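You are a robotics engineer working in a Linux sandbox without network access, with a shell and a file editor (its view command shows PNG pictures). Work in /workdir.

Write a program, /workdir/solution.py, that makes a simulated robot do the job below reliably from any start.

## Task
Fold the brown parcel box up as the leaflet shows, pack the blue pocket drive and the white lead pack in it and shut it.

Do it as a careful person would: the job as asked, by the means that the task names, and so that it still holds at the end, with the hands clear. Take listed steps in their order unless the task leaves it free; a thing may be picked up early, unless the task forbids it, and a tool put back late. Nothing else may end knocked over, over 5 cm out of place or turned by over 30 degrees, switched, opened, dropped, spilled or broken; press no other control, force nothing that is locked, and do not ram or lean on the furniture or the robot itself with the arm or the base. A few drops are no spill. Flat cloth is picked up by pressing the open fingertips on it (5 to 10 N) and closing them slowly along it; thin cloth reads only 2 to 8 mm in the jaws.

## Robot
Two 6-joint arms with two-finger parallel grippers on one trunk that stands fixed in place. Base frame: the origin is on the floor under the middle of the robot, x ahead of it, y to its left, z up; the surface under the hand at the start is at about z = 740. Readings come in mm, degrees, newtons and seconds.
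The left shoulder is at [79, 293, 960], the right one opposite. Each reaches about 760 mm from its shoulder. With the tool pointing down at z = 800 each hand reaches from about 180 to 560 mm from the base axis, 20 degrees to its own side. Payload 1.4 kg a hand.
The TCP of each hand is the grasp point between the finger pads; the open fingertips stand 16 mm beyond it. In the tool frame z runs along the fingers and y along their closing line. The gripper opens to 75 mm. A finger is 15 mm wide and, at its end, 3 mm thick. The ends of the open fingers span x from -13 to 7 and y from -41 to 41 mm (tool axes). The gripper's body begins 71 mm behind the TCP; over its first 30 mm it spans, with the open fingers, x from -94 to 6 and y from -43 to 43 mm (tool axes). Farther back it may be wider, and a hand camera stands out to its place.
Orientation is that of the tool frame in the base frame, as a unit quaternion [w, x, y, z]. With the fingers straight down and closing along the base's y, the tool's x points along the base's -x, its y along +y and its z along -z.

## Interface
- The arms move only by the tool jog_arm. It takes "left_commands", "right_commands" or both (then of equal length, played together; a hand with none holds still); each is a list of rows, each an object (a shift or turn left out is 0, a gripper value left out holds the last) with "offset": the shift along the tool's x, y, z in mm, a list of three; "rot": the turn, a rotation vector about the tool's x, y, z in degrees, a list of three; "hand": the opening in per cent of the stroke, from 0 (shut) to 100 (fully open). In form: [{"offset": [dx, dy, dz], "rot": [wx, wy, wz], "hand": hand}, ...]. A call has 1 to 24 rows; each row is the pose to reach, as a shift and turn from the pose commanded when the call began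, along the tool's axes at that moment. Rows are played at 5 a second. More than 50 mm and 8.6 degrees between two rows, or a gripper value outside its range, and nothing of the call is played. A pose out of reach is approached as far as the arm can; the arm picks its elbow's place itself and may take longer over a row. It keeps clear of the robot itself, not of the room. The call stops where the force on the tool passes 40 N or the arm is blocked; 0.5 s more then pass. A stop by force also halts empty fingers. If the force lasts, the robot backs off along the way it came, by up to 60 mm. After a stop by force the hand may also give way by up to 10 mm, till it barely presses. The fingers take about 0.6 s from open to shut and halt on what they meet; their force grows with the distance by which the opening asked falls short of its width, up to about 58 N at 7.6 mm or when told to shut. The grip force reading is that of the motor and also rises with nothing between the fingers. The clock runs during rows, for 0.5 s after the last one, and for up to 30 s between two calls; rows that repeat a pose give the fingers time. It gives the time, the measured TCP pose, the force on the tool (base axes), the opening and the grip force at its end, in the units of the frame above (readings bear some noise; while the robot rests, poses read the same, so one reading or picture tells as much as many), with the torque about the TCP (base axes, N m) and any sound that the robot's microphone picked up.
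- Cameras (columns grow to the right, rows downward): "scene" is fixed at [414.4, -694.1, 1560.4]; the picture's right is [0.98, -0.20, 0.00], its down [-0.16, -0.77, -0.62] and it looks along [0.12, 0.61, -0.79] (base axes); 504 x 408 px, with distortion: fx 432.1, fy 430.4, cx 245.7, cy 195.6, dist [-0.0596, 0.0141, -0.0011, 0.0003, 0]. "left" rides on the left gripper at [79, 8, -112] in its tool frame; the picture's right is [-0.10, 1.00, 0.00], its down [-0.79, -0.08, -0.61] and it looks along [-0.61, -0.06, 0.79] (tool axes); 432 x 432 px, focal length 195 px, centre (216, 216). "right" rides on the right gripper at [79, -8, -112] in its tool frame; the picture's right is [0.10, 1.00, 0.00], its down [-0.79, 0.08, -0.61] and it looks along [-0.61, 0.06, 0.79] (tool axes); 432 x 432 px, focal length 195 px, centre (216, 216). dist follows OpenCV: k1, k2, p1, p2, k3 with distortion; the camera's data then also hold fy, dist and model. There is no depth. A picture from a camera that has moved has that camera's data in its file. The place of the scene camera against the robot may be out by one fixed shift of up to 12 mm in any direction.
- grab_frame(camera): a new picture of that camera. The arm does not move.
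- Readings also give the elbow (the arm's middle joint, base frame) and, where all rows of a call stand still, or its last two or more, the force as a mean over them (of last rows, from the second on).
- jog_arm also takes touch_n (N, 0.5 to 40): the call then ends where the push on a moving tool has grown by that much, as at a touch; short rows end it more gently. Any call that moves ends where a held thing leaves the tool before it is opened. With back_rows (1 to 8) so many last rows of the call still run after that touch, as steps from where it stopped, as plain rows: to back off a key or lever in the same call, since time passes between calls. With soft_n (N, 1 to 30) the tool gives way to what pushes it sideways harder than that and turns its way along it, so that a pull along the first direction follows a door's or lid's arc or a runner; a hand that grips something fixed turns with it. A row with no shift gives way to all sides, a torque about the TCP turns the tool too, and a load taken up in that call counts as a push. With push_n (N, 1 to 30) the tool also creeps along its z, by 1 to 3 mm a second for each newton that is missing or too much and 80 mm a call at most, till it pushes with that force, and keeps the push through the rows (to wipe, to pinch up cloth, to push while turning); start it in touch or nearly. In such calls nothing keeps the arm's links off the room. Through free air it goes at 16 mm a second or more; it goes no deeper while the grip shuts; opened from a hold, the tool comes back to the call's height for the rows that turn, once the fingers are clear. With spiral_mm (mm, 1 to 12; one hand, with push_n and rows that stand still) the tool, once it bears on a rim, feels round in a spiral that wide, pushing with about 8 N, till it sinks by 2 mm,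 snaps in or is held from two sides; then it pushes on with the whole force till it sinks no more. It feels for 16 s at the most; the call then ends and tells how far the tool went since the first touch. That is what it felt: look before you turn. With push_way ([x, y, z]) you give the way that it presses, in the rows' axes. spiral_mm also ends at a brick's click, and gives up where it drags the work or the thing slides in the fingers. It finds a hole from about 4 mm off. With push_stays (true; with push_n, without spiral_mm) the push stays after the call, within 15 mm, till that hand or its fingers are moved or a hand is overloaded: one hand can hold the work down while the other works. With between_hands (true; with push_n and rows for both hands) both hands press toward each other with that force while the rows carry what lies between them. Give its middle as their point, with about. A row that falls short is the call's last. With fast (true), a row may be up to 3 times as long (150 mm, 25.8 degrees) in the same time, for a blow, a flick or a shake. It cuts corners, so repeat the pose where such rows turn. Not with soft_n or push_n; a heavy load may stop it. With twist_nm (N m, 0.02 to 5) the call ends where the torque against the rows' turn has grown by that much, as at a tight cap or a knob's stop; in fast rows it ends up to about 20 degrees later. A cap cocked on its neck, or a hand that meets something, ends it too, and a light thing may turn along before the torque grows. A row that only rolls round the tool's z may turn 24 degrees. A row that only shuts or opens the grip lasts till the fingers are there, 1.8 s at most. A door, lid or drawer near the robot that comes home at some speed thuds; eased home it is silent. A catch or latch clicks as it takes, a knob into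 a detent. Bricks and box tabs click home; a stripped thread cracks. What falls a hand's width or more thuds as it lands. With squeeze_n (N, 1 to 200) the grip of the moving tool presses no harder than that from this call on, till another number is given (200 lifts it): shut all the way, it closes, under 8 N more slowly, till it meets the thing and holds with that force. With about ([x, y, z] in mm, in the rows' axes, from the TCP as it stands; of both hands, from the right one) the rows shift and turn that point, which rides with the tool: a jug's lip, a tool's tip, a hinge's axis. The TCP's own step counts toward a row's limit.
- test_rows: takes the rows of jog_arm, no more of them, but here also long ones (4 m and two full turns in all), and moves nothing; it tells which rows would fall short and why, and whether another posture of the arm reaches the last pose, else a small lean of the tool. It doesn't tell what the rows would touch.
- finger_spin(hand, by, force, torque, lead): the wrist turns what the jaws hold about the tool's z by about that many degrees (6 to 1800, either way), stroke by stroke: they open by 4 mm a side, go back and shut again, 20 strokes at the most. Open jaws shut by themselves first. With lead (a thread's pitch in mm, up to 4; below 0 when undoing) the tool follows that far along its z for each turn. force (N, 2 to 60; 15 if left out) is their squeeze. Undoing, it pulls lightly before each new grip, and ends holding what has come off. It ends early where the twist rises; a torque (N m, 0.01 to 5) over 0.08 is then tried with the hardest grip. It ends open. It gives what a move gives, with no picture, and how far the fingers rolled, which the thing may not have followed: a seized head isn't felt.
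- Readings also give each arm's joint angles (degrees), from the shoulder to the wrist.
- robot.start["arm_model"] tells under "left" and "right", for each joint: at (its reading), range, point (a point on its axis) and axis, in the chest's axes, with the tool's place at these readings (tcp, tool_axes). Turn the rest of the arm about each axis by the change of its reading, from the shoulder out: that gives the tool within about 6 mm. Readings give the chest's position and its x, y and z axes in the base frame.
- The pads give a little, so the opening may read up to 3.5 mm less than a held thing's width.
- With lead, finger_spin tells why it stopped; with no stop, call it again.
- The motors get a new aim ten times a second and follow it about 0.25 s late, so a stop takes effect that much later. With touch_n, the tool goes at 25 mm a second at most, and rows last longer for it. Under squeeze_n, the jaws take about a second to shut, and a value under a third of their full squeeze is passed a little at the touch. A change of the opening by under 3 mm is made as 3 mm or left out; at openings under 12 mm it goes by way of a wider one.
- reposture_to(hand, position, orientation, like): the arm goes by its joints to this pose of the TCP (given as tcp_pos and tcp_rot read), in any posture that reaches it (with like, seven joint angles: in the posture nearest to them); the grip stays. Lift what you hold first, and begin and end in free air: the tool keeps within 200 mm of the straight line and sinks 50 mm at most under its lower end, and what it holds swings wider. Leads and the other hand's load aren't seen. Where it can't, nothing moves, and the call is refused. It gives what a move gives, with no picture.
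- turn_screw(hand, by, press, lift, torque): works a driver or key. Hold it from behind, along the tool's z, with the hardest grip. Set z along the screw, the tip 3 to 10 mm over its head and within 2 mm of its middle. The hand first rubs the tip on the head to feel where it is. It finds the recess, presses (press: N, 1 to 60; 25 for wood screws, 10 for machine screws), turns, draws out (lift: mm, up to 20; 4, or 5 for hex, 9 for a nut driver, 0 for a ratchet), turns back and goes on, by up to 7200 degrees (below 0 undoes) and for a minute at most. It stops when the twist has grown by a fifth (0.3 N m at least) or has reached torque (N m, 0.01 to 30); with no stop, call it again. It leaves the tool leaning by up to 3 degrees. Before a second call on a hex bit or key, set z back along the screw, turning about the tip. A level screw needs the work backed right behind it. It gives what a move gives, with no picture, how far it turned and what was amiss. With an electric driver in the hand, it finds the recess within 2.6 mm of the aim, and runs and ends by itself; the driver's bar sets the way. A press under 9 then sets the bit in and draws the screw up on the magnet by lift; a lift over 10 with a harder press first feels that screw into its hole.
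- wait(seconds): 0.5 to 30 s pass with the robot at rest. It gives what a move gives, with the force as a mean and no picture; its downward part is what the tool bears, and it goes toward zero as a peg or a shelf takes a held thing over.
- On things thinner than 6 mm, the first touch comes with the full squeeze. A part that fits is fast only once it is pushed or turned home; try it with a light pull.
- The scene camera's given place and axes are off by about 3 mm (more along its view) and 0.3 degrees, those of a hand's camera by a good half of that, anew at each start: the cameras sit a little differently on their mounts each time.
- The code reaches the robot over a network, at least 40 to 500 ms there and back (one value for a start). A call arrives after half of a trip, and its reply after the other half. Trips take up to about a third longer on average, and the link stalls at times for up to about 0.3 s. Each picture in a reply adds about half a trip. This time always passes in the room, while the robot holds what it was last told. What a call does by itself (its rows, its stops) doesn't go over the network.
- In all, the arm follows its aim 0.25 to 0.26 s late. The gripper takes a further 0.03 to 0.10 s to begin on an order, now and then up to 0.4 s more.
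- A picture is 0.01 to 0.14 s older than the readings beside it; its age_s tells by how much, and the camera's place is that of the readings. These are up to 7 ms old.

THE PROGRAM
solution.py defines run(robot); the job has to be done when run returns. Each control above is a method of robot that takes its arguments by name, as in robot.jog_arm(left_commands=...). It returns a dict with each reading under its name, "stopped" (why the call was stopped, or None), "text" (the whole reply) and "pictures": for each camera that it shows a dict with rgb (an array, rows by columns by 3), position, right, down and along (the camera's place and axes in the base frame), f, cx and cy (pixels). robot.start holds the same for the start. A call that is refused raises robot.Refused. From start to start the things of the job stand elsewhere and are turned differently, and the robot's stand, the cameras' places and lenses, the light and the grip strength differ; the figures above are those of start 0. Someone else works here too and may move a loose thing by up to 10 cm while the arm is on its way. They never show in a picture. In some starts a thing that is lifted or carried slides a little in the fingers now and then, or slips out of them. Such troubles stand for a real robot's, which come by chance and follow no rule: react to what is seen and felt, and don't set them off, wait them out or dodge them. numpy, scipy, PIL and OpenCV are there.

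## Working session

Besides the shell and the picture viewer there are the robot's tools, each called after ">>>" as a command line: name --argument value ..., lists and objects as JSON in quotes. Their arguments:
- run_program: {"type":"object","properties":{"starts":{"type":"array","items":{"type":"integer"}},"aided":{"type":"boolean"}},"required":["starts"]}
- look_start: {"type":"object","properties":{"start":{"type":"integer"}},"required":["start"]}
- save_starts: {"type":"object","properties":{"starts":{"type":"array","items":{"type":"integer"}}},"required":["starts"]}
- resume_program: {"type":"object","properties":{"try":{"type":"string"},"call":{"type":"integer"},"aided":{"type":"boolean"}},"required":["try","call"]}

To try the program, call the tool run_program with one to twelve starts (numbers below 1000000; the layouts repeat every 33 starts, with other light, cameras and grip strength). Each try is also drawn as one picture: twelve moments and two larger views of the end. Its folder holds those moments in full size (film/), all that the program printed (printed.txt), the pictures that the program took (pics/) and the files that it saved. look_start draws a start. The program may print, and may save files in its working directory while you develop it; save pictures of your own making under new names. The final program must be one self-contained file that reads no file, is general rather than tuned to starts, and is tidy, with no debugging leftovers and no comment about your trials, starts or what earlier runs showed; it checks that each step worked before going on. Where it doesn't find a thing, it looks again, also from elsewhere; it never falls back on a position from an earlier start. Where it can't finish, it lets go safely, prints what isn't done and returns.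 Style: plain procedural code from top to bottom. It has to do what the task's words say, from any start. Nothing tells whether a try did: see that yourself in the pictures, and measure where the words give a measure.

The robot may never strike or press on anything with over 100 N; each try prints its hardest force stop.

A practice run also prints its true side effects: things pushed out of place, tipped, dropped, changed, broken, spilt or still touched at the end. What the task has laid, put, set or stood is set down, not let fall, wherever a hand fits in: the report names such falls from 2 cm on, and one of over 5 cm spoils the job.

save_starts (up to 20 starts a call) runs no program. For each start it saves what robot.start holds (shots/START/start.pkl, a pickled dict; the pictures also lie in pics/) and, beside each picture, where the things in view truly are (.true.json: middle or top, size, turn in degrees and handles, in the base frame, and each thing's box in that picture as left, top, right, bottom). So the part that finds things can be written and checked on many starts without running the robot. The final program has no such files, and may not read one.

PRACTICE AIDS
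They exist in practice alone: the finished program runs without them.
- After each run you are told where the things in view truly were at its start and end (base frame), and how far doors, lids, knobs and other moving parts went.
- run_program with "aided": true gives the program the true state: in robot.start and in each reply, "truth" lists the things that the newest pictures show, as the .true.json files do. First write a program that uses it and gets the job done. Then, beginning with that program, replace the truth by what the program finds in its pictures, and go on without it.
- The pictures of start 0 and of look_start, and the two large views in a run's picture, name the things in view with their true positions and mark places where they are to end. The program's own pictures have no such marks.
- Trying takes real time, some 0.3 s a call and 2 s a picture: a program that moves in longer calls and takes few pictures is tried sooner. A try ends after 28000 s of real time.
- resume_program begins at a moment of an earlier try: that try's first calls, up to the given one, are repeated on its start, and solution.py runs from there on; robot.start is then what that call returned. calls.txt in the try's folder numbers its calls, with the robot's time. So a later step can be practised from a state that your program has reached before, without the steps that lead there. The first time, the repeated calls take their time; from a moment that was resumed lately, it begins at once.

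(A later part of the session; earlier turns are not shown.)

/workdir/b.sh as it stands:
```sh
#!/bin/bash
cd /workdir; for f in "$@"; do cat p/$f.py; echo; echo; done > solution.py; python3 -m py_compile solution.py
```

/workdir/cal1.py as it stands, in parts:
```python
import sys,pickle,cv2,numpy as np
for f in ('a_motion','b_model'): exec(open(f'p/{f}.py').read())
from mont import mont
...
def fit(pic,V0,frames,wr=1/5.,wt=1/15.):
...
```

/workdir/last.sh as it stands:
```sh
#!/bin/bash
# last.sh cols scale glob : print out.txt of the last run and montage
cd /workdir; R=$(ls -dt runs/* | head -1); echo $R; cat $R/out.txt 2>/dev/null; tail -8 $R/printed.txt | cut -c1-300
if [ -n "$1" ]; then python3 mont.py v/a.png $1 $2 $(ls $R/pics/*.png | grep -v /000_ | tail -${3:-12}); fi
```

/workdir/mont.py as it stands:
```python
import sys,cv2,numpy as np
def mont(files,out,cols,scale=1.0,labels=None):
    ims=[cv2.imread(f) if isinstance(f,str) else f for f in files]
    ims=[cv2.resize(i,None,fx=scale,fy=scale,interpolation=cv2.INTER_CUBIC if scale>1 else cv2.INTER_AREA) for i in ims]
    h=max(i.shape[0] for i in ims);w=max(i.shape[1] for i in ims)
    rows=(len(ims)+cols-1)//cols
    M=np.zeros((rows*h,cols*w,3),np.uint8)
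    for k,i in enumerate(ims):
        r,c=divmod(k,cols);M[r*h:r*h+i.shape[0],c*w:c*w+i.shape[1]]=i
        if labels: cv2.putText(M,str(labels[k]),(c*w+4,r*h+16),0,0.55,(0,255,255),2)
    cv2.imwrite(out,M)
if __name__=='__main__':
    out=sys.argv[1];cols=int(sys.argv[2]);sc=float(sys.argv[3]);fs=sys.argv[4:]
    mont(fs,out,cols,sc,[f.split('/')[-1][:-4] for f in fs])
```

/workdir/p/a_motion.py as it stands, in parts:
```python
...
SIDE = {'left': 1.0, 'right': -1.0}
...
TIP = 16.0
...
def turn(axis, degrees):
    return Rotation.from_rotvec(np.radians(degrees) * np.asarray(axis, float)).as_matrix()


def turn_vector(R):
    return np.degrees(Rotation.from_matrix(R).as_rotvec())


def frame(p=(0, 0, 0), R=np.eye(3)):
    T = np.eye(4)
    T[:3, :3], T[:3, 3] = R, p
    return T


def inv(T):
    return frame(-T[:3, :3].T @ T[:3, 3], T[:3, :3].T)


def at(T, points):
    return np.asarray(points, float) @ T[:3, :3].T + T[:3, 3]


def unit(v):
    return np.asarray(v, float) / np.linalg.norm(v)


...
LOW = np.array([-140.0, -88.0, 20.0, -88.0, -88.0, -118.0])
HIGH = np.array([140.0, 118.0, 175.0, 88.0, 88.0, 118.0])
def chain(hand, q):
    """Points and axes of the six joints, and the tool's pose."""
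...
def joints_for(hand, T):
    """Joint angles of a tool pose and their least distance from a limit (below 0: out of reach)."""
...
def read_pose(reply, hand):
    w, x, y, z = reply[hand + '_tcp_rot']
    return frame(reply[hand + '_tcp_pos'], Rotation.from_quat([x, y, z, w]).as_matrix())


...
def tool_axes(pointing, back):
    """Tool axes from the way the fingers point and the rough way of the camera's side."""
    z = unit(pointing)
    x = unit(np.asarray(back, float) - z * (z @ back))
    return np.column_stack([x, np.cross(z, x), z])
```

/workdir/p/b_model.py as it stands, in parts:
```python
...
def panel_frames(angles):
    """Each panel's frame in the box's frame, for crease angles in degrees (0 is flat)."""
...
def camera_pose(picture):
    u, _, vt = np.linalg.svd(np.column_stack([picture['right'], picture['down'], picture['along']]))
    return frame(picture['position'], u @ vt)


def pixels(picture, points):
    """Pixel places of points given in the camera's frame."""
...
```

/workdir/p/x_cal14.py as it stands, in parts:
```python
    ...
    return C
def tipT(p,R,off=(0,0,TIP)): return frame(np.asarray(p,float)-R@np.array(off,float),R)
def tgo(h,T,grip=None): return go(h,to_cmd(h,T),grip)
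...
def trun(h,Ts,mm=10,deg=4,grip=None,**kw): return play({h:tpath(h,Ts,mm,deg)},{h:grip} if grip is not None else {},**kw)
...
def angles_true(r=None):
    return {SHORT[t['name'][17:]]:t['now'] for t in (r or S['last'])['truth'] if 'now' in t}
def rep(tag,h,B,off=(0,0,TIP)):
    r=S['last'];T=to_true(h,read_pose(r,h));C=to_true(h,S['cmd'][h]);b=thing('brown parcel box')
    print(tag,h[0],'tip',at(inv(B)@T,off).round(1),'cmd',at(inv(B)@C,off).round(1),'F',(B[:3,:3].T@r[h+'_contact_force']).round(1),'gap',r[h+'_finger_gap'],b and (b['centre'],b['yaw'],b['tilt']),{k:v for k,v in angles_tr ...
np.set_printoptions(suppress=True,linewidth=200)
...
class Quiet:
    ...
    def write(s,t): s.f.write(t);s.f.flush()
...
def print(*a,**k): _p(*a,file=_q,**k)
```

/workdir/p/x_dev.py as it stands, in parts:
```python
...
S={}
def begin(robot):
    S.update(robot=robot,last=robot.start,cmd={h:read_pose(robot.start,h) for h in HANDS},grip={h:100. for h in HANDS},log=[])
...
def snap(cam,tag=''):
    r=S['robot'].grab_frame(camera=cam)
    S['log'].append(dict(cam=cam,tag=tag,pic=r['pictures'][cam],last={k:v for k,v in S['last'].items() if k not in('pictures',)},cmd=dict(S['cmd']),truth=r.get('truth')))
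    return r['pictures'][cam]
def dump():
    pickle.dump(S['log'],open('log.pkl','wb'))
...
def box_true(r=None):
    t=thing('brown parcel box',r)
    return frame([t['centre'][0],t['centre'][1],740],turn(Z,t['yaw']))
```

>>> run_program --starts '[14]' --aided true

```text
start 14: the program ran to its end; ended at 48 s after 28 calls; force stops 0; side effects: carton is still touched; picture: runs/006_start14/film.png
truly, at the start (base frame, mm): brown parcel box middle [457.0, -95.0, 741.0], turned -170.0 degrees; blue pocket drive middle [451.0, 251.0, 748.0], turned 68.0 degrees; brown parcel box inside top [458.0, -97.0, 743.0], turned -170.0 degrees; white lead pack middle [299.0, 215.0, 750.0], turned -19.0 degrees; brown parcel box right side middle [350.0, -114.0, 741.0], turned to 0.0 degrees (shut 90.0, open 0.0); brown parcel box right front ear middle [332.0, -8.0, 741.0], turned to -0.0 degrees (shut 90.0, open 0.0); brown parcel box front wall middle [439.0, 9.0, 741.0], turned to -0.0 degrees (shut 90.0, open 0.0); brown parcel box right back ear middle [368.0, -218.0, 741.0], turned to 0.0 degrees (shut 90.0, open 0.0); brown parcel box wall top middle [435.0, 37.0, 741.0], turned to -0.0 degrees (shut 90.0, open 0.0); brown parcel box inner wall middle [430.0, 64.0, 741.0], turned to 0.0 degrees (shut 90.0, open 0.0); brown parcel box back wall middle [475.0, -200.0, 741.0], turned to -0.0 degrees (shut 90.0, open 0.0); brown parcel box left side middle [565.0, -77.0, 741.0], turned to 0.0 degrees (shut 90.0, open 0.0); brown parcel box left front ear middle [546.0, 29.0, 741.0], turned to -0.0 degrees (shut 90.0, open 0.0); brown parcel box right lid wing middle [396.0, -320.0, 741.0], turned to 0.0 degrees (shut 90.0, open 0.0);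 brown parcel box left back ear middle [582.0, -181.0, 741.0], turned to 0.0 degrees (shut 90.0, open 0.0); brown parcel box lid middle [493.0, -300.0, 741.0], turned to 0.0 degrees (shut 90.0, open 0.0)
truly, at the end (base frame, mm): brown parcel box middle [458.0, -95.0, 741.0], turned -170.0 degrees; blue pocket drive middle [451.0, 251.0, 748.0], turned 68.0 degrees; brown parcel box inside top [458.0, -97.0, 743.0], turned -170.0 degrees; brown parcel box back wall middle [476.0, -200.0, 741.0], turned to 0.1 degrees (shut 90.0, open 0.0); brown parcel box right side middle [351.0, -113.0, 742.0], turned to 1.0 degrees (shut 90.0, open 0.0); brown parcel box left back ear middle [583.0, -181.0, 742.0], turned to 0.1 degrees (shut 90.0, open 0.0); brown parcel box right front ear middle [333.0, -7.0, 742.0], turned to 0.0 degrees (shut 90.0, open 0.0); brown parcel box left side middle [565.0, -77.0, 742.0], turned to 0.1 degrees (shut 90.0, open 0.0); brown parcel box right back ear middle [369.0, -218.0, 742.0], turned to 0.1 degrees (shut 90.0, open 0.0); brown parcel box lid middle [493.0, -300.0, 742.0], turned to -0.1 degrees (shut 90.0, open 0.0); brown parcel box front wall middle [440.0, 10.0, 742.0], turned to -0.0 degrees (shut 90.0, open 0.0); brown parcel box left lid wing middle [590.0, -286.0, 742.0], turned to 0.0 degrees (shut 90.0, open 0.0); brown parcel box wall top middle [436.0, 37.0, 742.0], turned to -0.0 degrees (shut 90.0, open 0.0); brown parcel box left front ear middle [547.0, 29.0, 742.0], turned to -0.0 degrees (shut 90.0, open 0.0); brown parcel box inner wall middle [431.0, 64.0, 742.0], turned to -0.0 degrees (shut 90.0, open 0.0); brown parcel box right lid wing middle [396.0, -319.0, 742.0], turned to -0.0 degrees (shut 90.0,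 open 0.0)
truly, parts that move: brown parcel box right side turns from 90 (shut) to 0 (open) degrees: 0 at the start, 0 to 2.7 on the way, 1 at the end; brown parcel box right front ear turns from 90 (shut) to 0 (open) degrees: -0 at the start, -0 to -0 on the way, 0 at the end; brown parcel box front wall turns from 90 (shut) to 0 (open) degrees: -0 at the start, -0 to -0 on the way, -0 at the end; brown parcel box right back ear turns from 90 (shut) to 0 (open) degrees: 0 at the start, 0 to 0.1 on the way, 0.1 at the end; brown parcel box wall top turns from 90 (shut) to 0 (open) degrees: -0 at the start, -0 to -0 on the way, -0 at the end; brown parcel box inner wall turns from 90 (shut) to 0 (open) degrees: 0 at the start, 0 to 0 on the way, -0 at the end; brown parcel box back wall turns from 90 (shut) to 0 (open) degrees: -0 at the start, -0 to 0.1 on the way, 0.1 at the end; brown parcel box left side turns from 90 (shut) to 0 (open) degrees: 0 at the start, 0 to 0.1 on the way, 0.1 at the end
```

```bash
cd /workdir; ./last.sh 3 .8 6
```

```text
runs/006_start14
  !! 8.1 ['left hand out of reach, approached as far as the arm can: row 17 (row 17: the arm would meet the other arm; short by 22.0 mm and 2.0 degrees)']
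  !! 9.1 ['left hand out of reach, approached as far as the arm can: row 1 (row 1: the arm would meet the other arm; short by 36.0 mm and 3.0 degrees)']
down l tip [138.6 -41.9   5.9] cmd [140.  -39.9   6. ] F [ 0.4 -3.2  1.1] gap 75.1 ([458.0, -95.0, 741.0], -170.0, 0) {}
down l tip [138.3 -42.    3.7] cmd [140.  -39.9   4. ] F [ 1.1 -3.   1.3] gap 75.1 ([458.0, -95.0, 741.0], -170.0, 0) {}
down l tip [138.6 -42.    3.6] cmd [140.  -39.9   2. ] F [-0.2  2.7  4.2] gap 74.9 ([458.0, -95.0, 741.0], -170.0, 0) {}
down l tip [138.1 -42.3   2.9] cmd [140.  -39.9  -0. ] F [ 1.1 -2.9  6.3] gap 74.9 ([458.0, -95.0, 741.0], -170.0, 0) {}
in l tip [136.  -43.2   2.7] cmd [132.  -39.9  -0. ] F [3.8 1.8 7.8] gap 75.1 ([458.0, -95.0, 741.0], -170.0, 0) {}
in l tip [135.2 -43.3   2.5] cmd [126.  -39.9   0. ] F [ 6.9 -3.7  8.5] gap 75.1 ([458.0, -95.0, 741.0], -170.0, 0) {}
in l tip [134.3 -43.8   1.7] cmd [120.  -39.9   0. ] F [ 8.7 -2.7 10.8] gap 75.1 ([458.0, -95.0, 741.0], -170.0, 0) {}
in l tip [133.6 -43.8   1.9] cmd [114.  -39.9   0. ] F [10.3 -3.7 11.2] gap 75.1 ([458.0, -95.0, 741.0], -170.0, 0) {}
arc l tip [125.2 -43.7   2.6] cmd [114.  -39.9   4. ] F [ 5.7 -3.8  3.6] gap 75.1 ([458.0, -95.0, 741.0], -170.0, 0) {}
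arc l tip [124.7 -43.2   3.7] cmd [114.  -39.9   8. ] F [ 3.9 -2.5 -0.7] gap 75.1 ([458.0, -95.0, 741.0], -170.0, 0) {}
arc l tip [124.6 -43.5   6.3] cmd [114.  -39.9  12. ] F [ 1.7  4.2 -2.1] gap 75.1 ([458.0, -95.0, 741.0], -170.0, 0) {'side+': 2.7}
arc l tip [114.3 -41.8  17.3] cmd [114.  -39.9  20. ] F [-0.3  4.1 -0.3] gap 75.1 ([458.0, -95.0, 741.0], -170.0, 0) {'side+': 1.1}
arc l tip [108.1 -41.1  27.6] cmd [108.  -39.9  30. ] F [-0.7  2.  -1.8] gap 75.1 ([458.0, -95.0, 741.0], -170.0, 0) {'side+': 1.1}
arc l tip [ 99.3 -42.2  34.2] cmd [100.  -39.9  36. ] F [ 0.8  1.1 -2.2] gap 75.1 ([458.0, -95.0, 741.0], -170.0, 0) {'side+': 1.1}
arc l tip [ 88.2 -41.7  40.5] cmd [ 90.  -39.9  40. ] F [ 0.9 -3.   0.2] gap 75.1 ([458.0, -95.0, 741.0], -170.0, 0) {'side+': 1.1}
back l tip [148.  -42.3  57.9] cmd [150.  -39.9  60. ] F [-1.1  3.2 -0.7] gap 75.1 ([458.0, -95.0, 741.0], -170.0, 0) {'side+': 1.1}
{'back': 0.1, 'side+': 1.0, 'bear-': 0.1, 'fear+': 0.0, 'side-': 0.1, 'bear+': 0.1, 'lid': -0.1, 'front': -0.0, 'wing-': 0.0, 'top': -0.0, 'fear-': -0.0, 'inner': -0.0}
```

```bash
cd /workdir; cat > z1.py <<'E'
from cal1 import *
np.set_printoptions(suppress=True,linewidth=200)
L=pickle.load(open(sys.argv[1]+'/log.pkl','rb'))
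t=[t for t in L[0]['last']['truth'] if t['name']=='brown parcel box'][0]
B=frame([*t['centre'][:2],740],turn(Z,t['yaw']));fr=panel_frames({});ims=[]
for e in L:
    if e['cam']=='scene': continue
    pic=e['pic'];C=camera_pose(pic);V,r,idx,P,tg,n=fit(pic,inv(C)@B,fr)
    h=e['cam'];T=read_pose(e['last'],h);M=inv(T)@C@frame([-1,.66,-2.2]);Tb=inv(V)@inv(M)
    print(at(Tb,[0,-37.5,16]).round(1),len(idx),np.sqrt(np.mean(r.fun**2)).round(2))
    im=cv2.resize(pic['rgb'][140:260,110:230,::-1],None,fx=4,fy=4,interpolation=cv2.INTER_CUBIC)
    im=(255*(im/255.)**.6).astype(np.uint8)
    for p in ([-13,-37.5,16],[7,-37.5,16],[-13,-41,16],[7,-41,16],[0,-37.5,0]):
        u=(pixels(pic,at(inv(M),p))-[110,140]+.5)*4;cv2.circle(im,tuple(u.astype(int)),2,(0,255,255),-1)
    ims.append(im)
mont(ims[:3],'v/a.png',3,1)
E
python3 z1.py runs/006_start14
```

```text
[141.8 -46.9   1.1] 162 0.5
[132.1 -47.3   3.1] 169 0.48
[114.7 -45.   24.6] 182 0.39
[ 94.8 -45.   38.7] 178 0.39
[153.3 -46.7  54.2] 225 0.34
```

View /workdir/v/a.png

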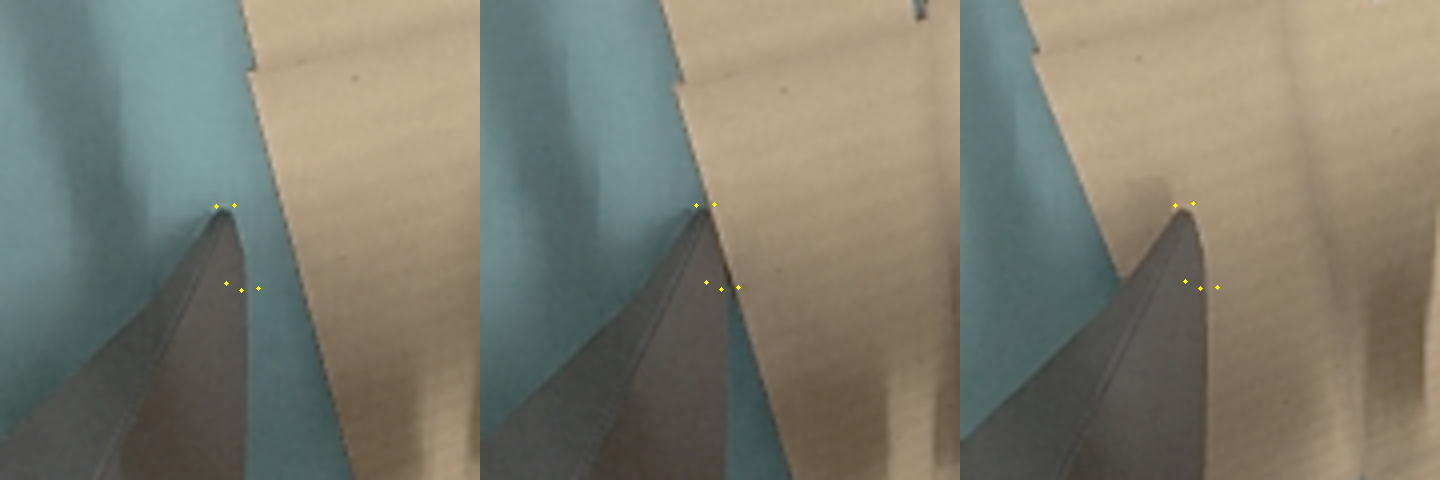

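```bash
cd /workdir; cat > z2.py <<'E'
from cal1 import *
np.set_printoptions(suppress=True,linewidth=200,precision=2)
MT={'left':frame([-1,.66,-2.2],turn([-.2,-.04,0],1)),'right':frame([-.33,-1.58,-2.05],turn([-.12,-.15,-.1],1))}
for run in sys.argv[1:]:
  L=pickle.load(open(run+'/log.pkl','rb'));print(run)
  for e in L[:14]:
    if e['cam']=='scene': continue
    t=[t for t in e['last']['truth'] if t['name']=='brown parcel box'][0]
    B=frame([*t['centre'][:2],740],turn(Z,t['yaw']));fr=panel_frames({});ims=[]
    pic=e['pic'];C=camera_pose(pic);V,r,idx,P,tg,n=fit(pic,inv(C)@B,fr)
    h=e['cam'];T=read_pose(e['last'],h);M=inv(T)@C@MT[h];Tt=B@inv(V)@inv(M)
    q=joints_for(h,T)[0]
    print(h[0],q.round(),joints_for(h,Tt)[0]-q,len(idx),np.sqrt(np.mean(r.fun**2)).round(2),(inv(T)@C)[:3,3])
E
python3 z2.py runs/004_start14 runs/005_start14 runs/006_start14
```

```text
runs/004_start14
l [-55.  56.  63.  61.  -1.  43.] [ 1.35 -1.26  3.51 -3.06  4.62  1.63] 126 0.49 [  78.37    8.01 -111.97]
l [-46.  47.  77.  30. -23. -92.] [ 1.53 -1.33  3.25 -2.5   4.74  2.41] 153 0.2 [  79.43    7.41 -112.  ]
l [-50.  40.  84.  40. -10. -92.] [ 1.48 -1.19  2.85 -2.15  4.43  1.93] 254 0.23 [  79.44    7.39 -111.61]
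l [-33.  55.  68.  58.   5. -81.] [ 2.04 -1.54  3.31 -2.61  4.79  2.12] 139 0.48 [  79.45    7.37 -112.21]
l [-57.  48.  75.  39.  -9.  56.] [ 1.26 -0.88  2.78 -2.38  4.27  1.8 ] 237 0.43 [  78.34    7.5  -111.68]
l [-37.  46.  78.  47.   7. -85.] [ 1.62 -1.51  3.32 -2.63  4.39  2.18] 226 0.34 [  79.51    8.18 -111.75]
l [-36.  57.  54.  51.  10. -95.] [ 1.72 -2.24  4.78 -3.14  4.64  2.44] 224 0.22 [  79.47    8.03 -111.75]
l [-58.  71.  34.  66.  10.  89.] [ 1.36 -3.5   9.11 -6.81  5.06  0.7 ] 126 0.36 [  78.4     8.62 -112.29]
l [-46.  38.  85.  29. -17.  32.] [ 1.38 -1.32  2.96 -2.35  4.46  2.07] 216 0.26 [  78.51    7.4  -111.72]
l [ -36.   49.   76.   57.   -8. -109.] [ 1.77 -1.55  3.07 -2.33  4.96  1.96] 156 0.45 [  79.54    7.51 -111.87]
l [-46.  27. 101.  27.   4.   9.] [ 1.32 -1.17  2.43 -2.13  3.95  1.84] 298 0.43 [  78.63    7.56 -111.33]
l [-60.  40.  88.  22. -21. -18.] [ 1.   -0.6   2.06 -1.69  4.05  1.84] 283 0.47 [  79.02    7.53 -112.3 ]
l [-55.  60.  56.  51.  14.  89.] [ 1.4  -1.51  3.89 -2.97  4.55  1.75] 137 0.33 [  78.41    8.06 -111.86]
l [-47.  34. 106.   2.   5.  59.] [ 1.39 -1.03  2.4  -2.01  4.41  2.31] 272 0.34 [  78.98    7.94 -111.73]
runs/005_start14
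l [-20.  28. 128. -24.  41. -51.] [ 1.89 -1.2   1.76 -0.99  4.74  3.06] 306 0.4 [  79.17    7.5  -111.71]
l [-20.  28. 128. -24.  41. -51.] [ 1.91 -1.22  1.73 -0.92  4.74  3.06] 307 0.4 [  79.17    7.5  -111.71]
l [-20.  28. 128. -24.  41. -51.] [ 1.91 -1.21  1.78 -0.98  4.74  3.06] 307 0.39 [  79.14    7.76 -111.62]
l [-20.  28. 128. -24.  41. -51.] [ 1.92 -1.19  1.77 -1.    4.75  3.07] 307 0.39 [  79.14    7.76 -111.62]
r [ 22.  42.  98.  25.  -5. -17.] [-0.18  1.8  -3.73  5.09  2.16  4.03] 150 0.37 [  78.59   -7.35 -112.79]
l [-61.  42.  93.  25. -17.  23.] [ 1.11 -0.5   2.3  -2.43  4.15  1.72] 207 0.33 [  78.51    7.27 -111.95]
l [-62.  45.  94.  21. -17.  23.] [ 1.25 -0.53  2.09 -2.42  4.29  1.89] 169 0.39 [  78.89    7.76 -112.15]
l [-60.  45.  92.  23. -14.  23.] [ 1.11 -0.69  2.26 -2.42  4.54  1.85] 165 0.51 [  78.57    7.4  -111.67]
l [-60.  45.  92.  22. -17.  24.] [ 1.26 -0.4   2.12 -2.35  4.31  1.84] 197 0.37 [  78.75    7.36 -112.13]
l [-59.  44.  91.  23. -16.  25.] [ 1.18 -0.45  2.32 -2.5   4.24  1.84] 200 0.38 [  78.32    7.68 -112.29]
l [-57.  44.  88.  26. -16.  27.] [ 1.19 -0.61  2.39 -2.37  4.21  1.81] 216 0.37 [  78.26    7.7  -112.22]
l [-64.  40.  93.  27. -18.  21.] [ 1.32 -0.33  2.22 -2.45  4.18  1.76] 210 0.34 [  78.6     7.24 -111.85]
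runs/006_start14
l [-62.  55.  74.  42. -23.  19.] [ 1.03 -0.89  2.69 -2.45  4.77  1.62] 162 0.5 [  78.5     7.45 -112.04]
l [-62.  55.  74.  41. -25.  20.] [ 1.02 -0.21  2.02 -1.92  4.34  1.28] 169 0.48 [  78.43    7.53 -111.98]
l [-61.  53.  72.  43. -27.  22.] [ 1.08 -0.49  2.5  -2.3   4.21  1.38] 182 0.39 [  78.13    7.52 -112.21]
l [-59.  53.  69.  45. -27.  24.] [ 1.1  -0.68  2.57 -2.27  4.22  1.41] 178 0.39 [  78.64    7.6  -112.03]
l [-66.  48.  74.  48. -28.  17.] [ 1.19 -0.21  2.07 -1.94  4.15  1.16] 225 0.34 [  78.56    7.63 -111.84]
```

```bash
cd /workdir; cat > cal2.py <<'E'
import sys,pickle,cv2,numpy as np
for f in ('a_motion','b_model'): exec(open(f'p/{f}.py').read())
np.set_printoptions(suppress=True,linewidth=200,precision=2)
D=pickle.load(open('cal.pkl','rb'))
def torques(h,q):
    P,A,T=chain(h,q)
    ms=[(1.5,(P[1]+P[2])/2,1),(1.0,(P[2]+P[3])/2,2),(.5,P[3]*.5+P[4]*.5,3),(.4,at(T,[-44,0,-150]),4),(.7,at(T,[-35,0,-85]),5)]
    return np.array([sum(np.cross((c-P[j])/1000,[0,0,-9.81*m])@A[j] for m,c,k in ms if k>=j) for j in range(6)])
groups=sorted({(d['run'],d['h']) for d in D})
for d in D:
    d['q']=joints_for(d['h'],d['T'])[0];d['tau']=torques(d['h'],d['q']);d['M']=inv(d['T'])@d['C']
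    d['M']=frame([79,8*SIDE[d['h']],-112],d['M'][:3,:3]) if 0 else d['M']
    w,U=np.linalg.eigh(d['cov']+np.diag([.03**2]*3+[.15**2]*3));d['W']=(U/np.sqrt(w)).T
NS,NG=12,29
def model(x,d):
    g=groups.index((d['run'],d['h']));p=x[NS+g*NG:NS+(g+1)*NG];sh=x[:NS]
    dq=p[:6]+sh[:6]*d['tau']+sh[6:12]*np.tanh(d['tau']/.05)
    P,A,T=chain(d['h'],d['q']+dq)
    T=frame(sum(p[18+k]*unit(P[k+2]-P[k+1]) for k in range(3)))@T
    b=P[0];W=frame(b+p[12:15],turn(p[15:18],1))@frame(-b)
    T=W@T@frame(p[26:29]*0,turn(np.r_[p[24:26],0],1))@frame(p[21:24])
    return T,T@d['M']@frame(p[9:12],turn(p[6:9],1)),d['B']
def res(x,pri):
    r=[]
    for d in D:
        T,C,B=model(x,d);E=(inv(C)@B)@inv(d['V'])
        r.append(d['W']@np.r_[turn_vector(E[:3,:3]),E[:3,3]])
    return np.r_[np.concatenate(r),x*pri]
n=NS+NG*len(groups)
def jac(x,use):
    r0=res(x,use);J=np.zeros((len(r0),n))
    for k in range(NS):
        e=x.copy();e[k]+=1e-3;J[:,k]=(res(e,use)-r0)/1e-3
    own=np.r_[np.repeat([groups.index((d['run'],d['h'])) for d in D],6),[-1]*NS,np.repeat(np.arange(len(groups)),NG)]
    for k in range(NG):
        e=x.copy();e[NS+k::NG]+=1e-3;c=(res(e,use)-r0)/1e-3
        for g in range(len(groups)): J[own==g,NS+NG*g+k]=c[own==g]
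    return r0,J
o=1e-5
for name,lash,bt,br,ln in (('xy',o,[9,9,o],[o,o,.4],o),('xyz',o,[9,9,9],[o,o,.4],o),('xyz+tilt',o,[9,9,9],[1,1,.4],o),('xyz+len',o,[9,9,9],[o,o,.4],3),('len only',o,[.3,.3,o],[o,o,.4],3),('all',.3,[9,9,9],[1,1,.4],3)):
    use=1/np.r_[[1.]*6,[lash]*6,np.tile(np.r_[[3.]*6,[.2]*3,[1.5]*3,bt,br,[ln]*3,[o]*8],len(groups))]*2
    x=np.zeros(n)
    for it in range(3):
        r0,J=jac(x,use);dx=np.zeros(n)
        for k in range(10):
            r=r0+J@dx;w=(1+(r/4)**2)**-.25;w[6*len(D):]=1
            dx=np.linalg.lstsq(J*w[:,None],-r0*w,rcond=None)[0]
        x=x+dx
    print(name,'cost',round((np.sqrt(1+(r/4)**2)-1).sum()*16),'flex',x[:6],'lash',x[6:12])
    for g in range(len(groups)):
        p=x[NS+g*NG:NS+(g+1)*NG];e=[]
        for d in D:
            if (d['run'],d['h'])==groups[g]:
                T,C,B=model(x,d);Tm=B@inv(d['V'])@inv(C)@T;e.append(np.r_[Tm[:3,3]-T[:3,3],turn_vector(Tm[:3,:3]@T[:3,:3].T)])
        if name in('xyz','all'): print('  ',groups[g][1][0],p[:6],p[6:12],p[12:18],p[18:21],'err',np.std(e,0))
E
time python3 cal2.py
```

```text
xy cost 2634 flex [0.   0.05 0.08 0.44 0.5  1.84] lash [-0. -0. -0.  0.  0.  0.]
xyz cost 2580 flex [0.   0.08 0.02 0.47 0.43 1.72] lash [-0. -0.  0.  0.  0.  0.]
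   l [ 1.92 -0.97 -0.37 -0.57  4.64  2.44] [-0.15 -0.06  0.02 -1.02  0.89 -2.19] [-7.52  2.61 -4.14  0.   -0.    0.03] [-0.  0.  0.] err [0.72 0.75 1.63 0.17 0.25 0.29]
   r [ 0.38 -1.47  0.92  2.88  1.91  4.57] [-0.12 -0.17 -0.09 -0.31 -1.16 -2.4 ] [16.1  -0.24 -2.5  -0.   -0.    0.01] [-0. -0.  0.] err [0.69 0.68 0.74 0.26 0.26 0.13]
   l [-0.14 -1.2  -0.04  4.19 -0.44  0.95] [-0.12 -0.11 -0.05 -0.51  0.84  1.91] [15.52 -1.48 -4.69  0.   -0.   -0.  ] [-0. -0. -0.] err [1.   1.27 1.09 0.18 0.19 0.17]
   r [-0.52 -1.71  0.5  -0.24 -1.92 -0.09] [-0.46  0.09  0.07 -0.01 -1.52 -1.1 ] [ 0.34 -2.16 -4.11 -0.   -0.   -0.01] [-0. -0. -0.] err [0.47 0.78 0.7  0.19 0.19 0.17]
xyz+tilt cost 1625 flex [0.   0.02 0.07 0.44 0.85 2.53] lash [-0.  0. -0.  0.  0.  0.]
xyz+len cost 2499 flex [0.   0.09 0.01 0.52 0.41 1.64] lash [ 0. -0.  0.  0.  0.  0.]
len only cost 4226 flex [0.   0.04 0.12 0.38 0.4  2.24] lash [ 0.  0. -0.  0.  0.  0.]
all cost 1442 flex [0.   0.03 0.06 0.2  0.38 0.12] lash [-0.    0.02 -0.01  0.1   0.12  0.2 ]
   l [ 1.73  0.67 -0.17 -1.34  5.48  1.95] [-0.14  0.08  0.1  -0.75  0.8  -1.62] [-7.38  4.24  0.28  0.23 -1.25  0.03] [-0.47  0.96 -0.07] err [0.7  0.65 0.87 0.18 0.25 0.2 ]
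   r [0.35 0.77 0.04 2.85 1.66 4.56] [-0.13 -0.17 -0.09 -0.34 -1.43 -2.13] [13.08 -0.93 -2.52  0.05 -1.11  0.01] [ 0.06  0.37 -1.73] err [0.51 0.67 0.51 0.1  0.17 0.12]
   l [-0.19  0.45 -0.38  4.   -0.05  0.87] [-0.14 -0.06 -0.02 -0.25  1.42  1.62] [17.23 -2.44 -4.45 -0.06 -0.87 -0.  ] [-2.49 -0.88 -1.76] err [0.95 0.93 1.03 0.17 0.18 0.13]
   r [-0.6   0.38 -0.24 -0.36 -2.33 -0.06] [-0.41  0.12  0.1  -0.19 -2.59  0.57] [-2.6  -3.21 -3.47 -0.   -1.04 -0.01] [ 0.28  0.67 -2.88] err [0.37 0.71 0.53 0.11 0.16 0.13]
real	0m24.788s
user	0m23.199s
sys	0m0.284s
```

```bash
cd /workdir
python3 - <<'E'
s=open('p/a_motion.py').read()
s=s.replace('''    return Rotation.from_rotvec(np.radians(degrees) * np.asarray(axis, float)).as_matrix()''','''    return cv2.Rodrigues(np.radians(degrees) * np.asarray(axis, float))[0]''')
s=s.replace('''def unit(v):''','''def cross(a, b):
    return np.array([a[1] * b[2] - a[2] * b[1], a[2] * b[0] - a[0] * b[2], a[0] * b[1] - a[1] * b[0]])


def unit(v):''').replace('np.cross(','cross(')
s+='''

# What is fitted for each arm: joint offsets, shift and tilt of its mount, turn and shift of its camera.
ARM_MEAN = np.array([0, 0.5, 0, 0, 0, 0] + [0, 0, -2] + [0, -1.0] + [0, 0, 0] + [0, 0, 0], float)
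ARM_SPREAD = np.array([1.5, 1, 1, 3, 3, 3] + [10, 6, 4] + [0.3, 0.4] + [0.2] * 3 + [1.5] * 3, float)
SAG = np.array([0.03, 0.03, 0.06, 0.2, 0.38, 0.12])
PLAY = np.array([0.0, 0.0, 0.0, 0.1, 0.12, 0.2])


def joint_errors(hand, q, fit):
    """True minus read joint angles: offsets, and sag and play under the arm's weight."""
    points, axes, T = chain(hand, q)
    centres = np.array([points[0], (points[1] + points[2]) / 2, (points[2] + points[3]) / 2,
                        (points[3] + points[4]) / 2, at(T, (-44, 0, -150)), at(T, (-35, 0, -85))])
    weights = np.triu(np.tile([0.0, 14.7, 9.8, 4.9, 3.9, 6.9], (6, 1)))
    lever = (weights @ centres - weights.sum(1)[:, None] * points) / 1000
    torque = lever[:, 0] * axes[:, 1] - lever[:, 1] * axes[:, 0]
    return fit[:6] + SAG * torque + PLAY * np.tanh(torque / 0.05)


def mount(hand, fit):
    base = np.array([60.0, 300.0 * SIDE[hand], 960.0])
    return frame(base + fit[6:9], turn((*fit[9:11], 0), 1)) @ frame(-base)


def true_pose(hand, read, fit):
    q = joints_for(hand, read)[0]
    return mount(hand, fit) @ chain(hand, q + joint_errors(hand, q, fit))[2]


def command_for(hand, wanted, fit):
    """The pose to command for a true pose, and its distance from the joints' limits."""
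    q, margin = joints_for(hand, inv(mount(hand, fit)) @ wanted)
    q = q - joint_errors(hand, q, fit)
    return chain(hand, q)[2], min((q - LOW).min(), (HIGH - q).min(), margin if q[2] < LOW[2] else 99)
'''
open('p/a_motion.py','w').write(s)
E
cat > cal4.py <<'E'
import sys,pickle,cv2,numpy as np
for f in ('a_motion','b_model'): exec(open(f'p/{f}.py').read())
np.set_printoptions(suppress=True,linewidth=200,precision=2)
D=pickle.load(open('cal.pkl','rb'))
for g in sorted({(d['run'],d['h']) for d in D}):
    G=[d for d in D if (d['run'],d['h'])==g]
    for d in G:
        w,U=np.linalg.eigh(d['cov']+np.diag([.1**2]*3+[.5**2]*3));d['W']=(U/np.sqrt(w)).T
    def res(x):
        r=[]
        for d in G:
            C=true_pose(d['h'],d['T'],x)@inv(d['T'])@d['C']@frame(x[14:17],turn(x[11:14],1));E=inv(C)@d['B']@inv(d['V'])
            r.append(d['W']@np.r_[turn_vector(E[:3,:3]),E[:3,3]])
        return np.r_[np.concatenate(r),(x-ARM_MEAN)/ARM_SPREAD]
    r=least_squares(res,ARM_MEAN,loss='soft_l1',f_scale=2,x_scale=ARM_SPREAD);print(g,round(r.cost),r.x.round(2).tolist())
E
time python3 cal4.py
```

```text
('runs/004_start14', 'left') 80 [1.84, 0.5, -0.23, -1.1, 5.52, 2.01, -7.23, 3.35, -1.92, 0.23, -1.23, -0.16, 0.08, 0.11, -0.8, 0.99, -1.77]
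('runs/004_start14', 'right') 58 [0.38, 0.75, 0.05, 2.88, 1.69, 4.57, 13.4, -1.03, -1.8, 0.07, -1.14, -0.15, -0.15, -0.07, -0.31, -1.05, -2.59]
('runs/004_start7', 'left') 110 [-0.21, 0.16, -0.14, 4.17, 0.03, 0.85, 15.8, -0.85, -5.99, -0.09, -1.01, -0.14, -0.07, -0.02, -0.45, 1.09, 1.77]
('runs/004_start7', 'right') 58 [-0.55, 0.26, 0.08, -0.48, -2.3, -0.01, -1.21, -2.6, -2.43, 0.02, -1.11, -0.43, 0.14, 0.12, -0.36, -1.7, -0.91]
real	0m9.597s
user	0m8.093s
sys	0m0.292s
```

```bash
cd /workdir; python3 - <<'E'
s=open('p/x_cal14.py').read()
i=s.index('def tipT')
s='''FIT={'left':np.array([1.84, 0.5, -0.23, -1.1, 5.52, 2.01, -7.23, 3.35, -1.92, 0.23, -1.23, -0.16, 0.08, 0.11, -0.8, 0.99, -1.77]),
'right':np.array([0.38, 0.75, 0.05, 2.88, 1.69, 4.57, 13.4, -1.03, -1.8, 0.07, -1.14, -0.15, -0.15, -0.07, -0.31, -1.05, -2.59])}
def to_true(h,T): return true_pose(h,T,FIT[h])
def to_cmd(h,T):
    C,m=command_for(h,T,FIT[h])
    if m<0: print('  UNREACH',h,joints_for(h,T)[0].round(),m)
    return C
'''+s[i:]
s=s.replace(",b and (b['centre'],b['yaw'],b['tilt'])",",b and (*b['centre'],b['yaw'],b['tilt'])")
open('p/x_cal14.py','w').write(s)
E
cat > p/e2.py <<'E'
def run(robot):
    begin(robot);B=box_true();R0=B[:3,:3]
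    Rr=turn(Z,35)@tool_axes([0.2,0,-1],-X)
    P=lambda x,y,z:at(B,[x,y,z])
    tgo('right',tipT(P(-10,100,30),Rr),0)
    for z in (5,3,1,-1,-7):
        trun('right',[tipT(P(-10,100,z),Rr)]);rep('down','right',B)
    Rl=R0@turn(Y,25)@turn(X,0)@tool_axes(-Z,-Y)
    s=np.sign((R0.T@Rl)[0,1]);off=(0,s*37.5,TIP)
    tgo('left',tipT(P(140,-40,20),Rl,off),100)
    for z in (6,3,1,-1):
        trun('left',[tipT(P(136,-40,z),Rl,off)]);rep('down','left',B,off)
    for x in (126,114,104):
        trun('left',[tipT(P(x,-40,0),Rl,off)],mm=3);rep('in','left',B,off)
    snap('left')
    for x,z in ((104,4),(104,8),(104,12),(104,16),(104,20),(104,30),(100,36),(90,40)):
        trun('left',[tipT(P(x,-40,z),Rl,off)],mm=2);rep('arc','left',B,off)
        if z in(12,30,40): snap('left')
    trun('left',[tipT(P(150,-40,60),Rl,off)]);rep('back','left',B,off);snap('left');snap('scene')
    robot.wait(seconds=5);snap('scene');print(angles_true(S['log'][-1]))
    dump()
E
./b.sh a_motion b_model x_dev x_cal14 e2
```

```text
(no output)
```

>>> run_program --starts '[14]' --aided true

```text
start 14: the program ran to its end; ended at 50 s after 31 calls; force stops 0; side effects: carton back is still touched; picture: runs/007_start14/film.png
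truly, at the start (base frame, mm): brown parcel box middle [457.0, -95.0, 741.0], turned -170.0 degrees; blue pocket drive middle [451.0, 251.0, 748.0], turned 68.0 degrees; brown parcel box inside top [458.0, -97.0, 743.0], turned -170.0 degrees; white lead pack middle [299.0, 215.0, 750.0], turned -19.0 degrees; brown parcel box right side middle [350.0, -114.0, 741.0], turned to 0.0 degrees (shut 90.0, open 0.0); brown parcel box right front ear middle [332.0, -8.0, 741.0], turned to -0.0 degrees (shut 90.0, open 0.0); brown parcel box front wall middle [439.0, 9.0, 741.0], turned to -0.0 degrees (shut 90.0, open 0.0); brown parcel box right back ear middle [368.0, -218.0, 741.0], turned to 0.0 degrees (shut 90.0, open 0.0); brown parcel box wall top middle [435.0, 37.0, 741.0], turned to -0.0 degrees (shut 90.0, open 0.0); brown parcel box inner wall middle [430.0, 64.0, 741.0], turned to 0.0 degrees (shut 90.0, open 0.0); brown parcel box back wall middle [475.0, -200.0, 741.0], turned to -0.0 degrees (shut 90.0, open 0.0); brown parcel box left side middle [565.0, -77.0, 741.0], turned to 0.0 degrees (shut 90.0, open 0.0); brown parcel box left front ear middle [546.0, 29.0, 741.0], turned to -0.0 degrees (shut 90.0, open 0.0); brown parcel box right lid wing middle [396.0, -320.0, 741.0], turned to 0.0 degrees (shut 90.0, open 0.0); brown parcel box left back ear middle [582.0, -181.0, 741.0], turned to 0.0 degrees (shut 90.0, open 0.0); brown parcel box lid middle [493.0, -300.0, 741.0], turned to 0.0 degrees (shut 90.0, open 0.0)
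truly, at the end (base frame, mm): brown parcel box middle [465.0, -94.0, 742.0], turned -172.0 degrees; blue pocket drive middle [451.0, 251.0, 748.0], turned 68.0 degrees; brown parcel box inside top [465.0, -96.0, 743.0], turned -172.0 degrees; brown parcel box back wall middle [479.0, -200.0, 741.0], turned to 0.0 degrees (shut 90.0, open 0.0); brown parcel box right side middle [357.0, -109.0, 742.0], turned to 0.6 degrees (shut 90.0, open 0.0); brown parcel box left back ear middle [586.0, -185.0, 742.0], turned to 0.6 degrees (shut 90.0, open 0.0); brown parcel box lid middle [492.0, -300.0, 742.0], turned to 0.1 degrees (shut 90.0, open 0.0); brown parcel box right front ear middle [343.0, -2.0, 742.0], turned to -0.1 degrees (shut 90.0, open 0.0); brown parcel box right back ear middle [371.0, -213.0, 742.0], turned to 0.6 degrees (shut 90.0, open 0.0); brown parcel box left lid wing middle [590.0, -290.0, 742.0], turned to 0.0 degrees (shut 90.0, open 0.0); brown parcel box left side middle [573.0, -80.0, 742.0], turned to 0.0 degrees (shut 90.0, open 0.0); brown parcel box right lid wing middle [395.0, -316.0, 742.0], turned to 0.0 degrees (shut 90.0, open 0.0); brown parcel box front wall middle [451.0, 11.0, 742.0], turned to 0.0 degrees (shut 90.0, open 0.0); brown parcel box wall top middle [447.0, 39.0, 742.0], turned to -0.1 degrees (shut 90.0, open 0.0); brown parcel box inner wall middle [444.0, 66.0, 742.0], turned to -0.1 degrees (shut 90.0, open 0.0); brown parcel box lid flap middle [505.0, -395.0, 742.0], turned to -0.0 degrees (shut 90.0, open 0.0)
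truly, parts that move: brown parcel box right side turns from 90 (shut) to 0 (open) degrees: 0 at the start, 0 to 3.5 on the way, 0.6 at the end; brown parcel box right front ear turns from 90 (shut) to 0 (open) degrees: -0 at the start, -0.1 to -0 on the way, -0.1 at the end; brown parcel box front wall turns from 90 (shut) to 0 (open) degrees: -0 at the start, -0 to -0 on the way, 0 at the end; brown parcel box right back ear turns from 90 (shut) to 0 (open) degrees: 0 at the start, 0 to 4.3 on the way, 0.6 at the end; brown parcel box wall top turns from 90 (shut) to 0 (open) degrees: -0 at the start, -0.1 to -0 on the way, -0.1 at the end; brown parcel box inner wall turns from 90 (shut) to 0 (open) degrees: 0 at the start, -0.1 to 0 on the way, -0.1 at the end; brown parcel box back wall turns from 90 (shut) to 0 (open) degrees: -0 at the start, -0 to 4.8 on the way, 0 at the end; brown parcel box left side turns from 90 (shut) to 0 (open) degrees: 0 at the start, 0 to 0 on the way, 0 at the end
```

```bash
cd /workdir; ./last.sh 3 .8 6
```

```text
runs/007_start14
down r tip [-10.9  99.7   5.9] cmd [ -9.8 100.1   4.9] F [ 0.2 -0.   1. ] gap 0.0 (457.0, -95.0, 741.0, -170.0, 0) {}
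down r tip [-10.   99.9   3.8] cmd [ -9.8 100.1   2.9] F [-0.2  0.6  1.5] gap 0.0 (457.0, -95.0, 741.0, -170.0, 0) {}
down r tip [-10.2 100.7   3.3] cmd [ -9.8 100.1   0.9] F [-0.3  0.6  3.6] gap 0.0 (457.0, -95.0, 741.0, -170.0, 0) {}
down r tip [ -9.9 100.2   2.6] cmd [ -9.8 100.1  -1.1] F [-2.6 -0.7  6.7] gap 0.0 (457.0, -95.0, 741.0, -170.0, 0) {}
down r tip [ -9.5 101.2   0.8] cmd [ -9.8 100.1  -7.1] F [-0.1 -0.1 16.6] gap 0.0 (457.0, -95.0, 741.0, -170.0, 0) {}
down l tip [137.5 -38.8   6.2] cmd [136.1 -40.    6. ] F [0.2 0.6 2.1] gap 75.1 (457.0, -95.0, 741.0, -170.0, 0) {}
down l tip [137.9 -39.4   3. ] cmd [136.1 -40.    3. ] F [-0.1 -3.5 -0.4] gap 75.1 (457.0, -95.0, 741.0, -170.0, 0) {}
down l tip [137.6 -39.7   1.1] cmd [136.1 -40.    1. ] F [ 1.  -3.9  0.7] gap 75.1 (457.0, -95.0, 741.0, -170.0, 0) {}
down l tip [137.6 -39.7  -0.2] cmd [136.1 -40.   -1. ] F [ 1.1 -2.2  3.2] gap 74.9 (457.0, -95.0, 741.0, -170.0, 0) {}
in l tip [130.6 -40.    0.2] cmd [126.1 -40.   -0. ] F [ 3.2 -4.   3.4] gap 75.1 (457.0, -95.0, 741.0, -170.0, 0) {}
in l tip [128.6 -40.6  -0.4] cmd [114.1 -40.   -0. ] F [ 6.4 -3.7  6.2] gap 75.1 (458.0, -95.0, 741.0, -170.0, 0) {}
in l tip [125.4 -42.3  -0.5] cmd [104.1 -40.   -0. ] F [ 7.7 -1.8  7.3] gap 75.1 (460.0, -95.0, 741.0, -171.0, 0) {}
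arc l tip [123.  -43.3   0.5] cmd [104.1 -40.    4. ] F [4.5 0.8 1.4] gap 75.1 (462.0, -95.0, 742.0, -172.0, 0) {}
arc l tip [121.4 -43.6   2.3] cmd [104.1 -40.    8. ] F [ 5.3 -1.4 -1.9] gap 75.1 (464.0, -95.0, 742.0, -172.0, 0) {}
arc l tip [120.9 -44.    5.2] cmd [104.1 -40.   12. ] F [ 3.2  1.2 -2. ] gap 75.1 (464.0, -94.0, 744.0, -172.0, 2) {'back': 1.5, 'side+': 1.2, 'bear-': 1.5, 'bear+': 1.4}
arc l tip [120.6 -44.1   9. ] cmd [104.1 -40.   16. ] F [ 4.2  0.9 -2.7] gap 75.1 (465.0, -95.0, 746.0, -172.0, 3) {'back': 3.0, 'side+': 2.1, 'bear-': 2.9, 'bear+': 2.7}
arc l tip [120.8 -43.7  13.8] cmd [104.1 -40.   20. ] F [ 4.  -1.7 -2. ] gap 75.1 (465.0, -95.0, 748.0, -172.0, 5) {'back': 4.8, 'side+': 3.5, 'bear-': 4.6, 'bear+': 4.3}
arc l tip [107.3 -41.3  28.1] cmd [104.1 -40.   30. ] F [-0.9  3.9 -0.7] gap 75.1 (465.0, -94.0, 742.0, -172.0, 0) {}
arc l tip [102.1 -39.   33.9] cmd [100.1 -40.   36. ] F [-0.4  0.2 -1.2] gap 75.1 (465.0, -94.0, 742.0, -172.0, 0) {}
arc l tip [ 92.5 -39.1  40. ] cmd [ 90.1 -40.   40. ] F [ 1.6 -4.7  0.8] gap 75.1 (465.0, -94.0, 742.0, -172.0, 0) {}
back l tip [150.3 -39.9  58.2] cmd [150.1 -40.   60. ] F [-2.7  3.8 -0.6] gap 75.1 (465.0, -94.0, 742.0, -172.0, 0) {}
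{'back': 0.0, 'side+': 0.6, 'bear-': 0.6, 'lid': 0.1, 'fear+': -0.1, 'bear+': 0.6, 'wing-': 0.0, 'side-': 0.0, 'wing+': 0.0, 'front': 0.0, 'top': -0.1, 'inner': -0.1}
```

```bash
cd /workdir; cat > p/e2.py <<'E'
def run(robot):
    begin(robot);B=box_true();R0=B[:3,:3];h='left'
    P=lambda x,y,z:at(B,[x,y,z])
    tgo('right',frame([330,-400,930],tool_axes(-Z,-X)))
    Rt=lambda a:R0@turn(Y,-a)@tool_axes(-Z,-Y)
    s=np.sign((R0.T@Rt(0))[0,1])
    inner=lambda g:(-3,-s*g/2,TIP)
    tgo(h,tipT(P(74,0,30),Rt(-2),inner(66)),88)
    for z in (5,-4):
        trun(h,[tipT(P(74,0,z),Rt(-2),inner(66))]);rep('down',h,B,inner(66))
    snap(h)
    trun(h,[tipT(P(74,0,-4),Rt(-2),inner(59))]*6,grip=0,squeeze_n=10);rep('squeeze',h,B,inner(59));print(S['last']['left_grasp_force'])
    snap(h)
    for a in (3,8,15,25,35):
        trun(h,[tipT(P(74,0,-4),Rt(a),inner(58))],deg=2);rep('rot',h,B,inner(58));print(S['last']['left_moment'])
    snap(h)
    trun(h,[tipT(P(74,0,-4),Rt(35),inner(72))]*3,grip=96);rep('open',h,B,inner(72))
    snap(h)
    trun(h,[tipT(P(74,0,-4),Rt(0),inner(72))]);rep('back',h,B,inner(72))
    for g in (60,50,40,30,20,12,6,3):
        trun(h,[tipT(P(81,0,-2),Rt(0),inner(g))]*2,grip=g/.75,squeeze_n=25);rep('close',h,B,inner(g))
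    snap(h)
    trun(h,[tipT(P(81,0,-2),Rt(0),inner(60))]*4,grip=80);rep('open',h,B,inner(60))
    snap(h);snap('scene')
    S['last']=robot.wait(seconds=10);rep('wait',h,B,inner(60))
    dump()
E
./b.sh a_motion b_model x_dev x_cal14 e2
```

```text
(no output)
```

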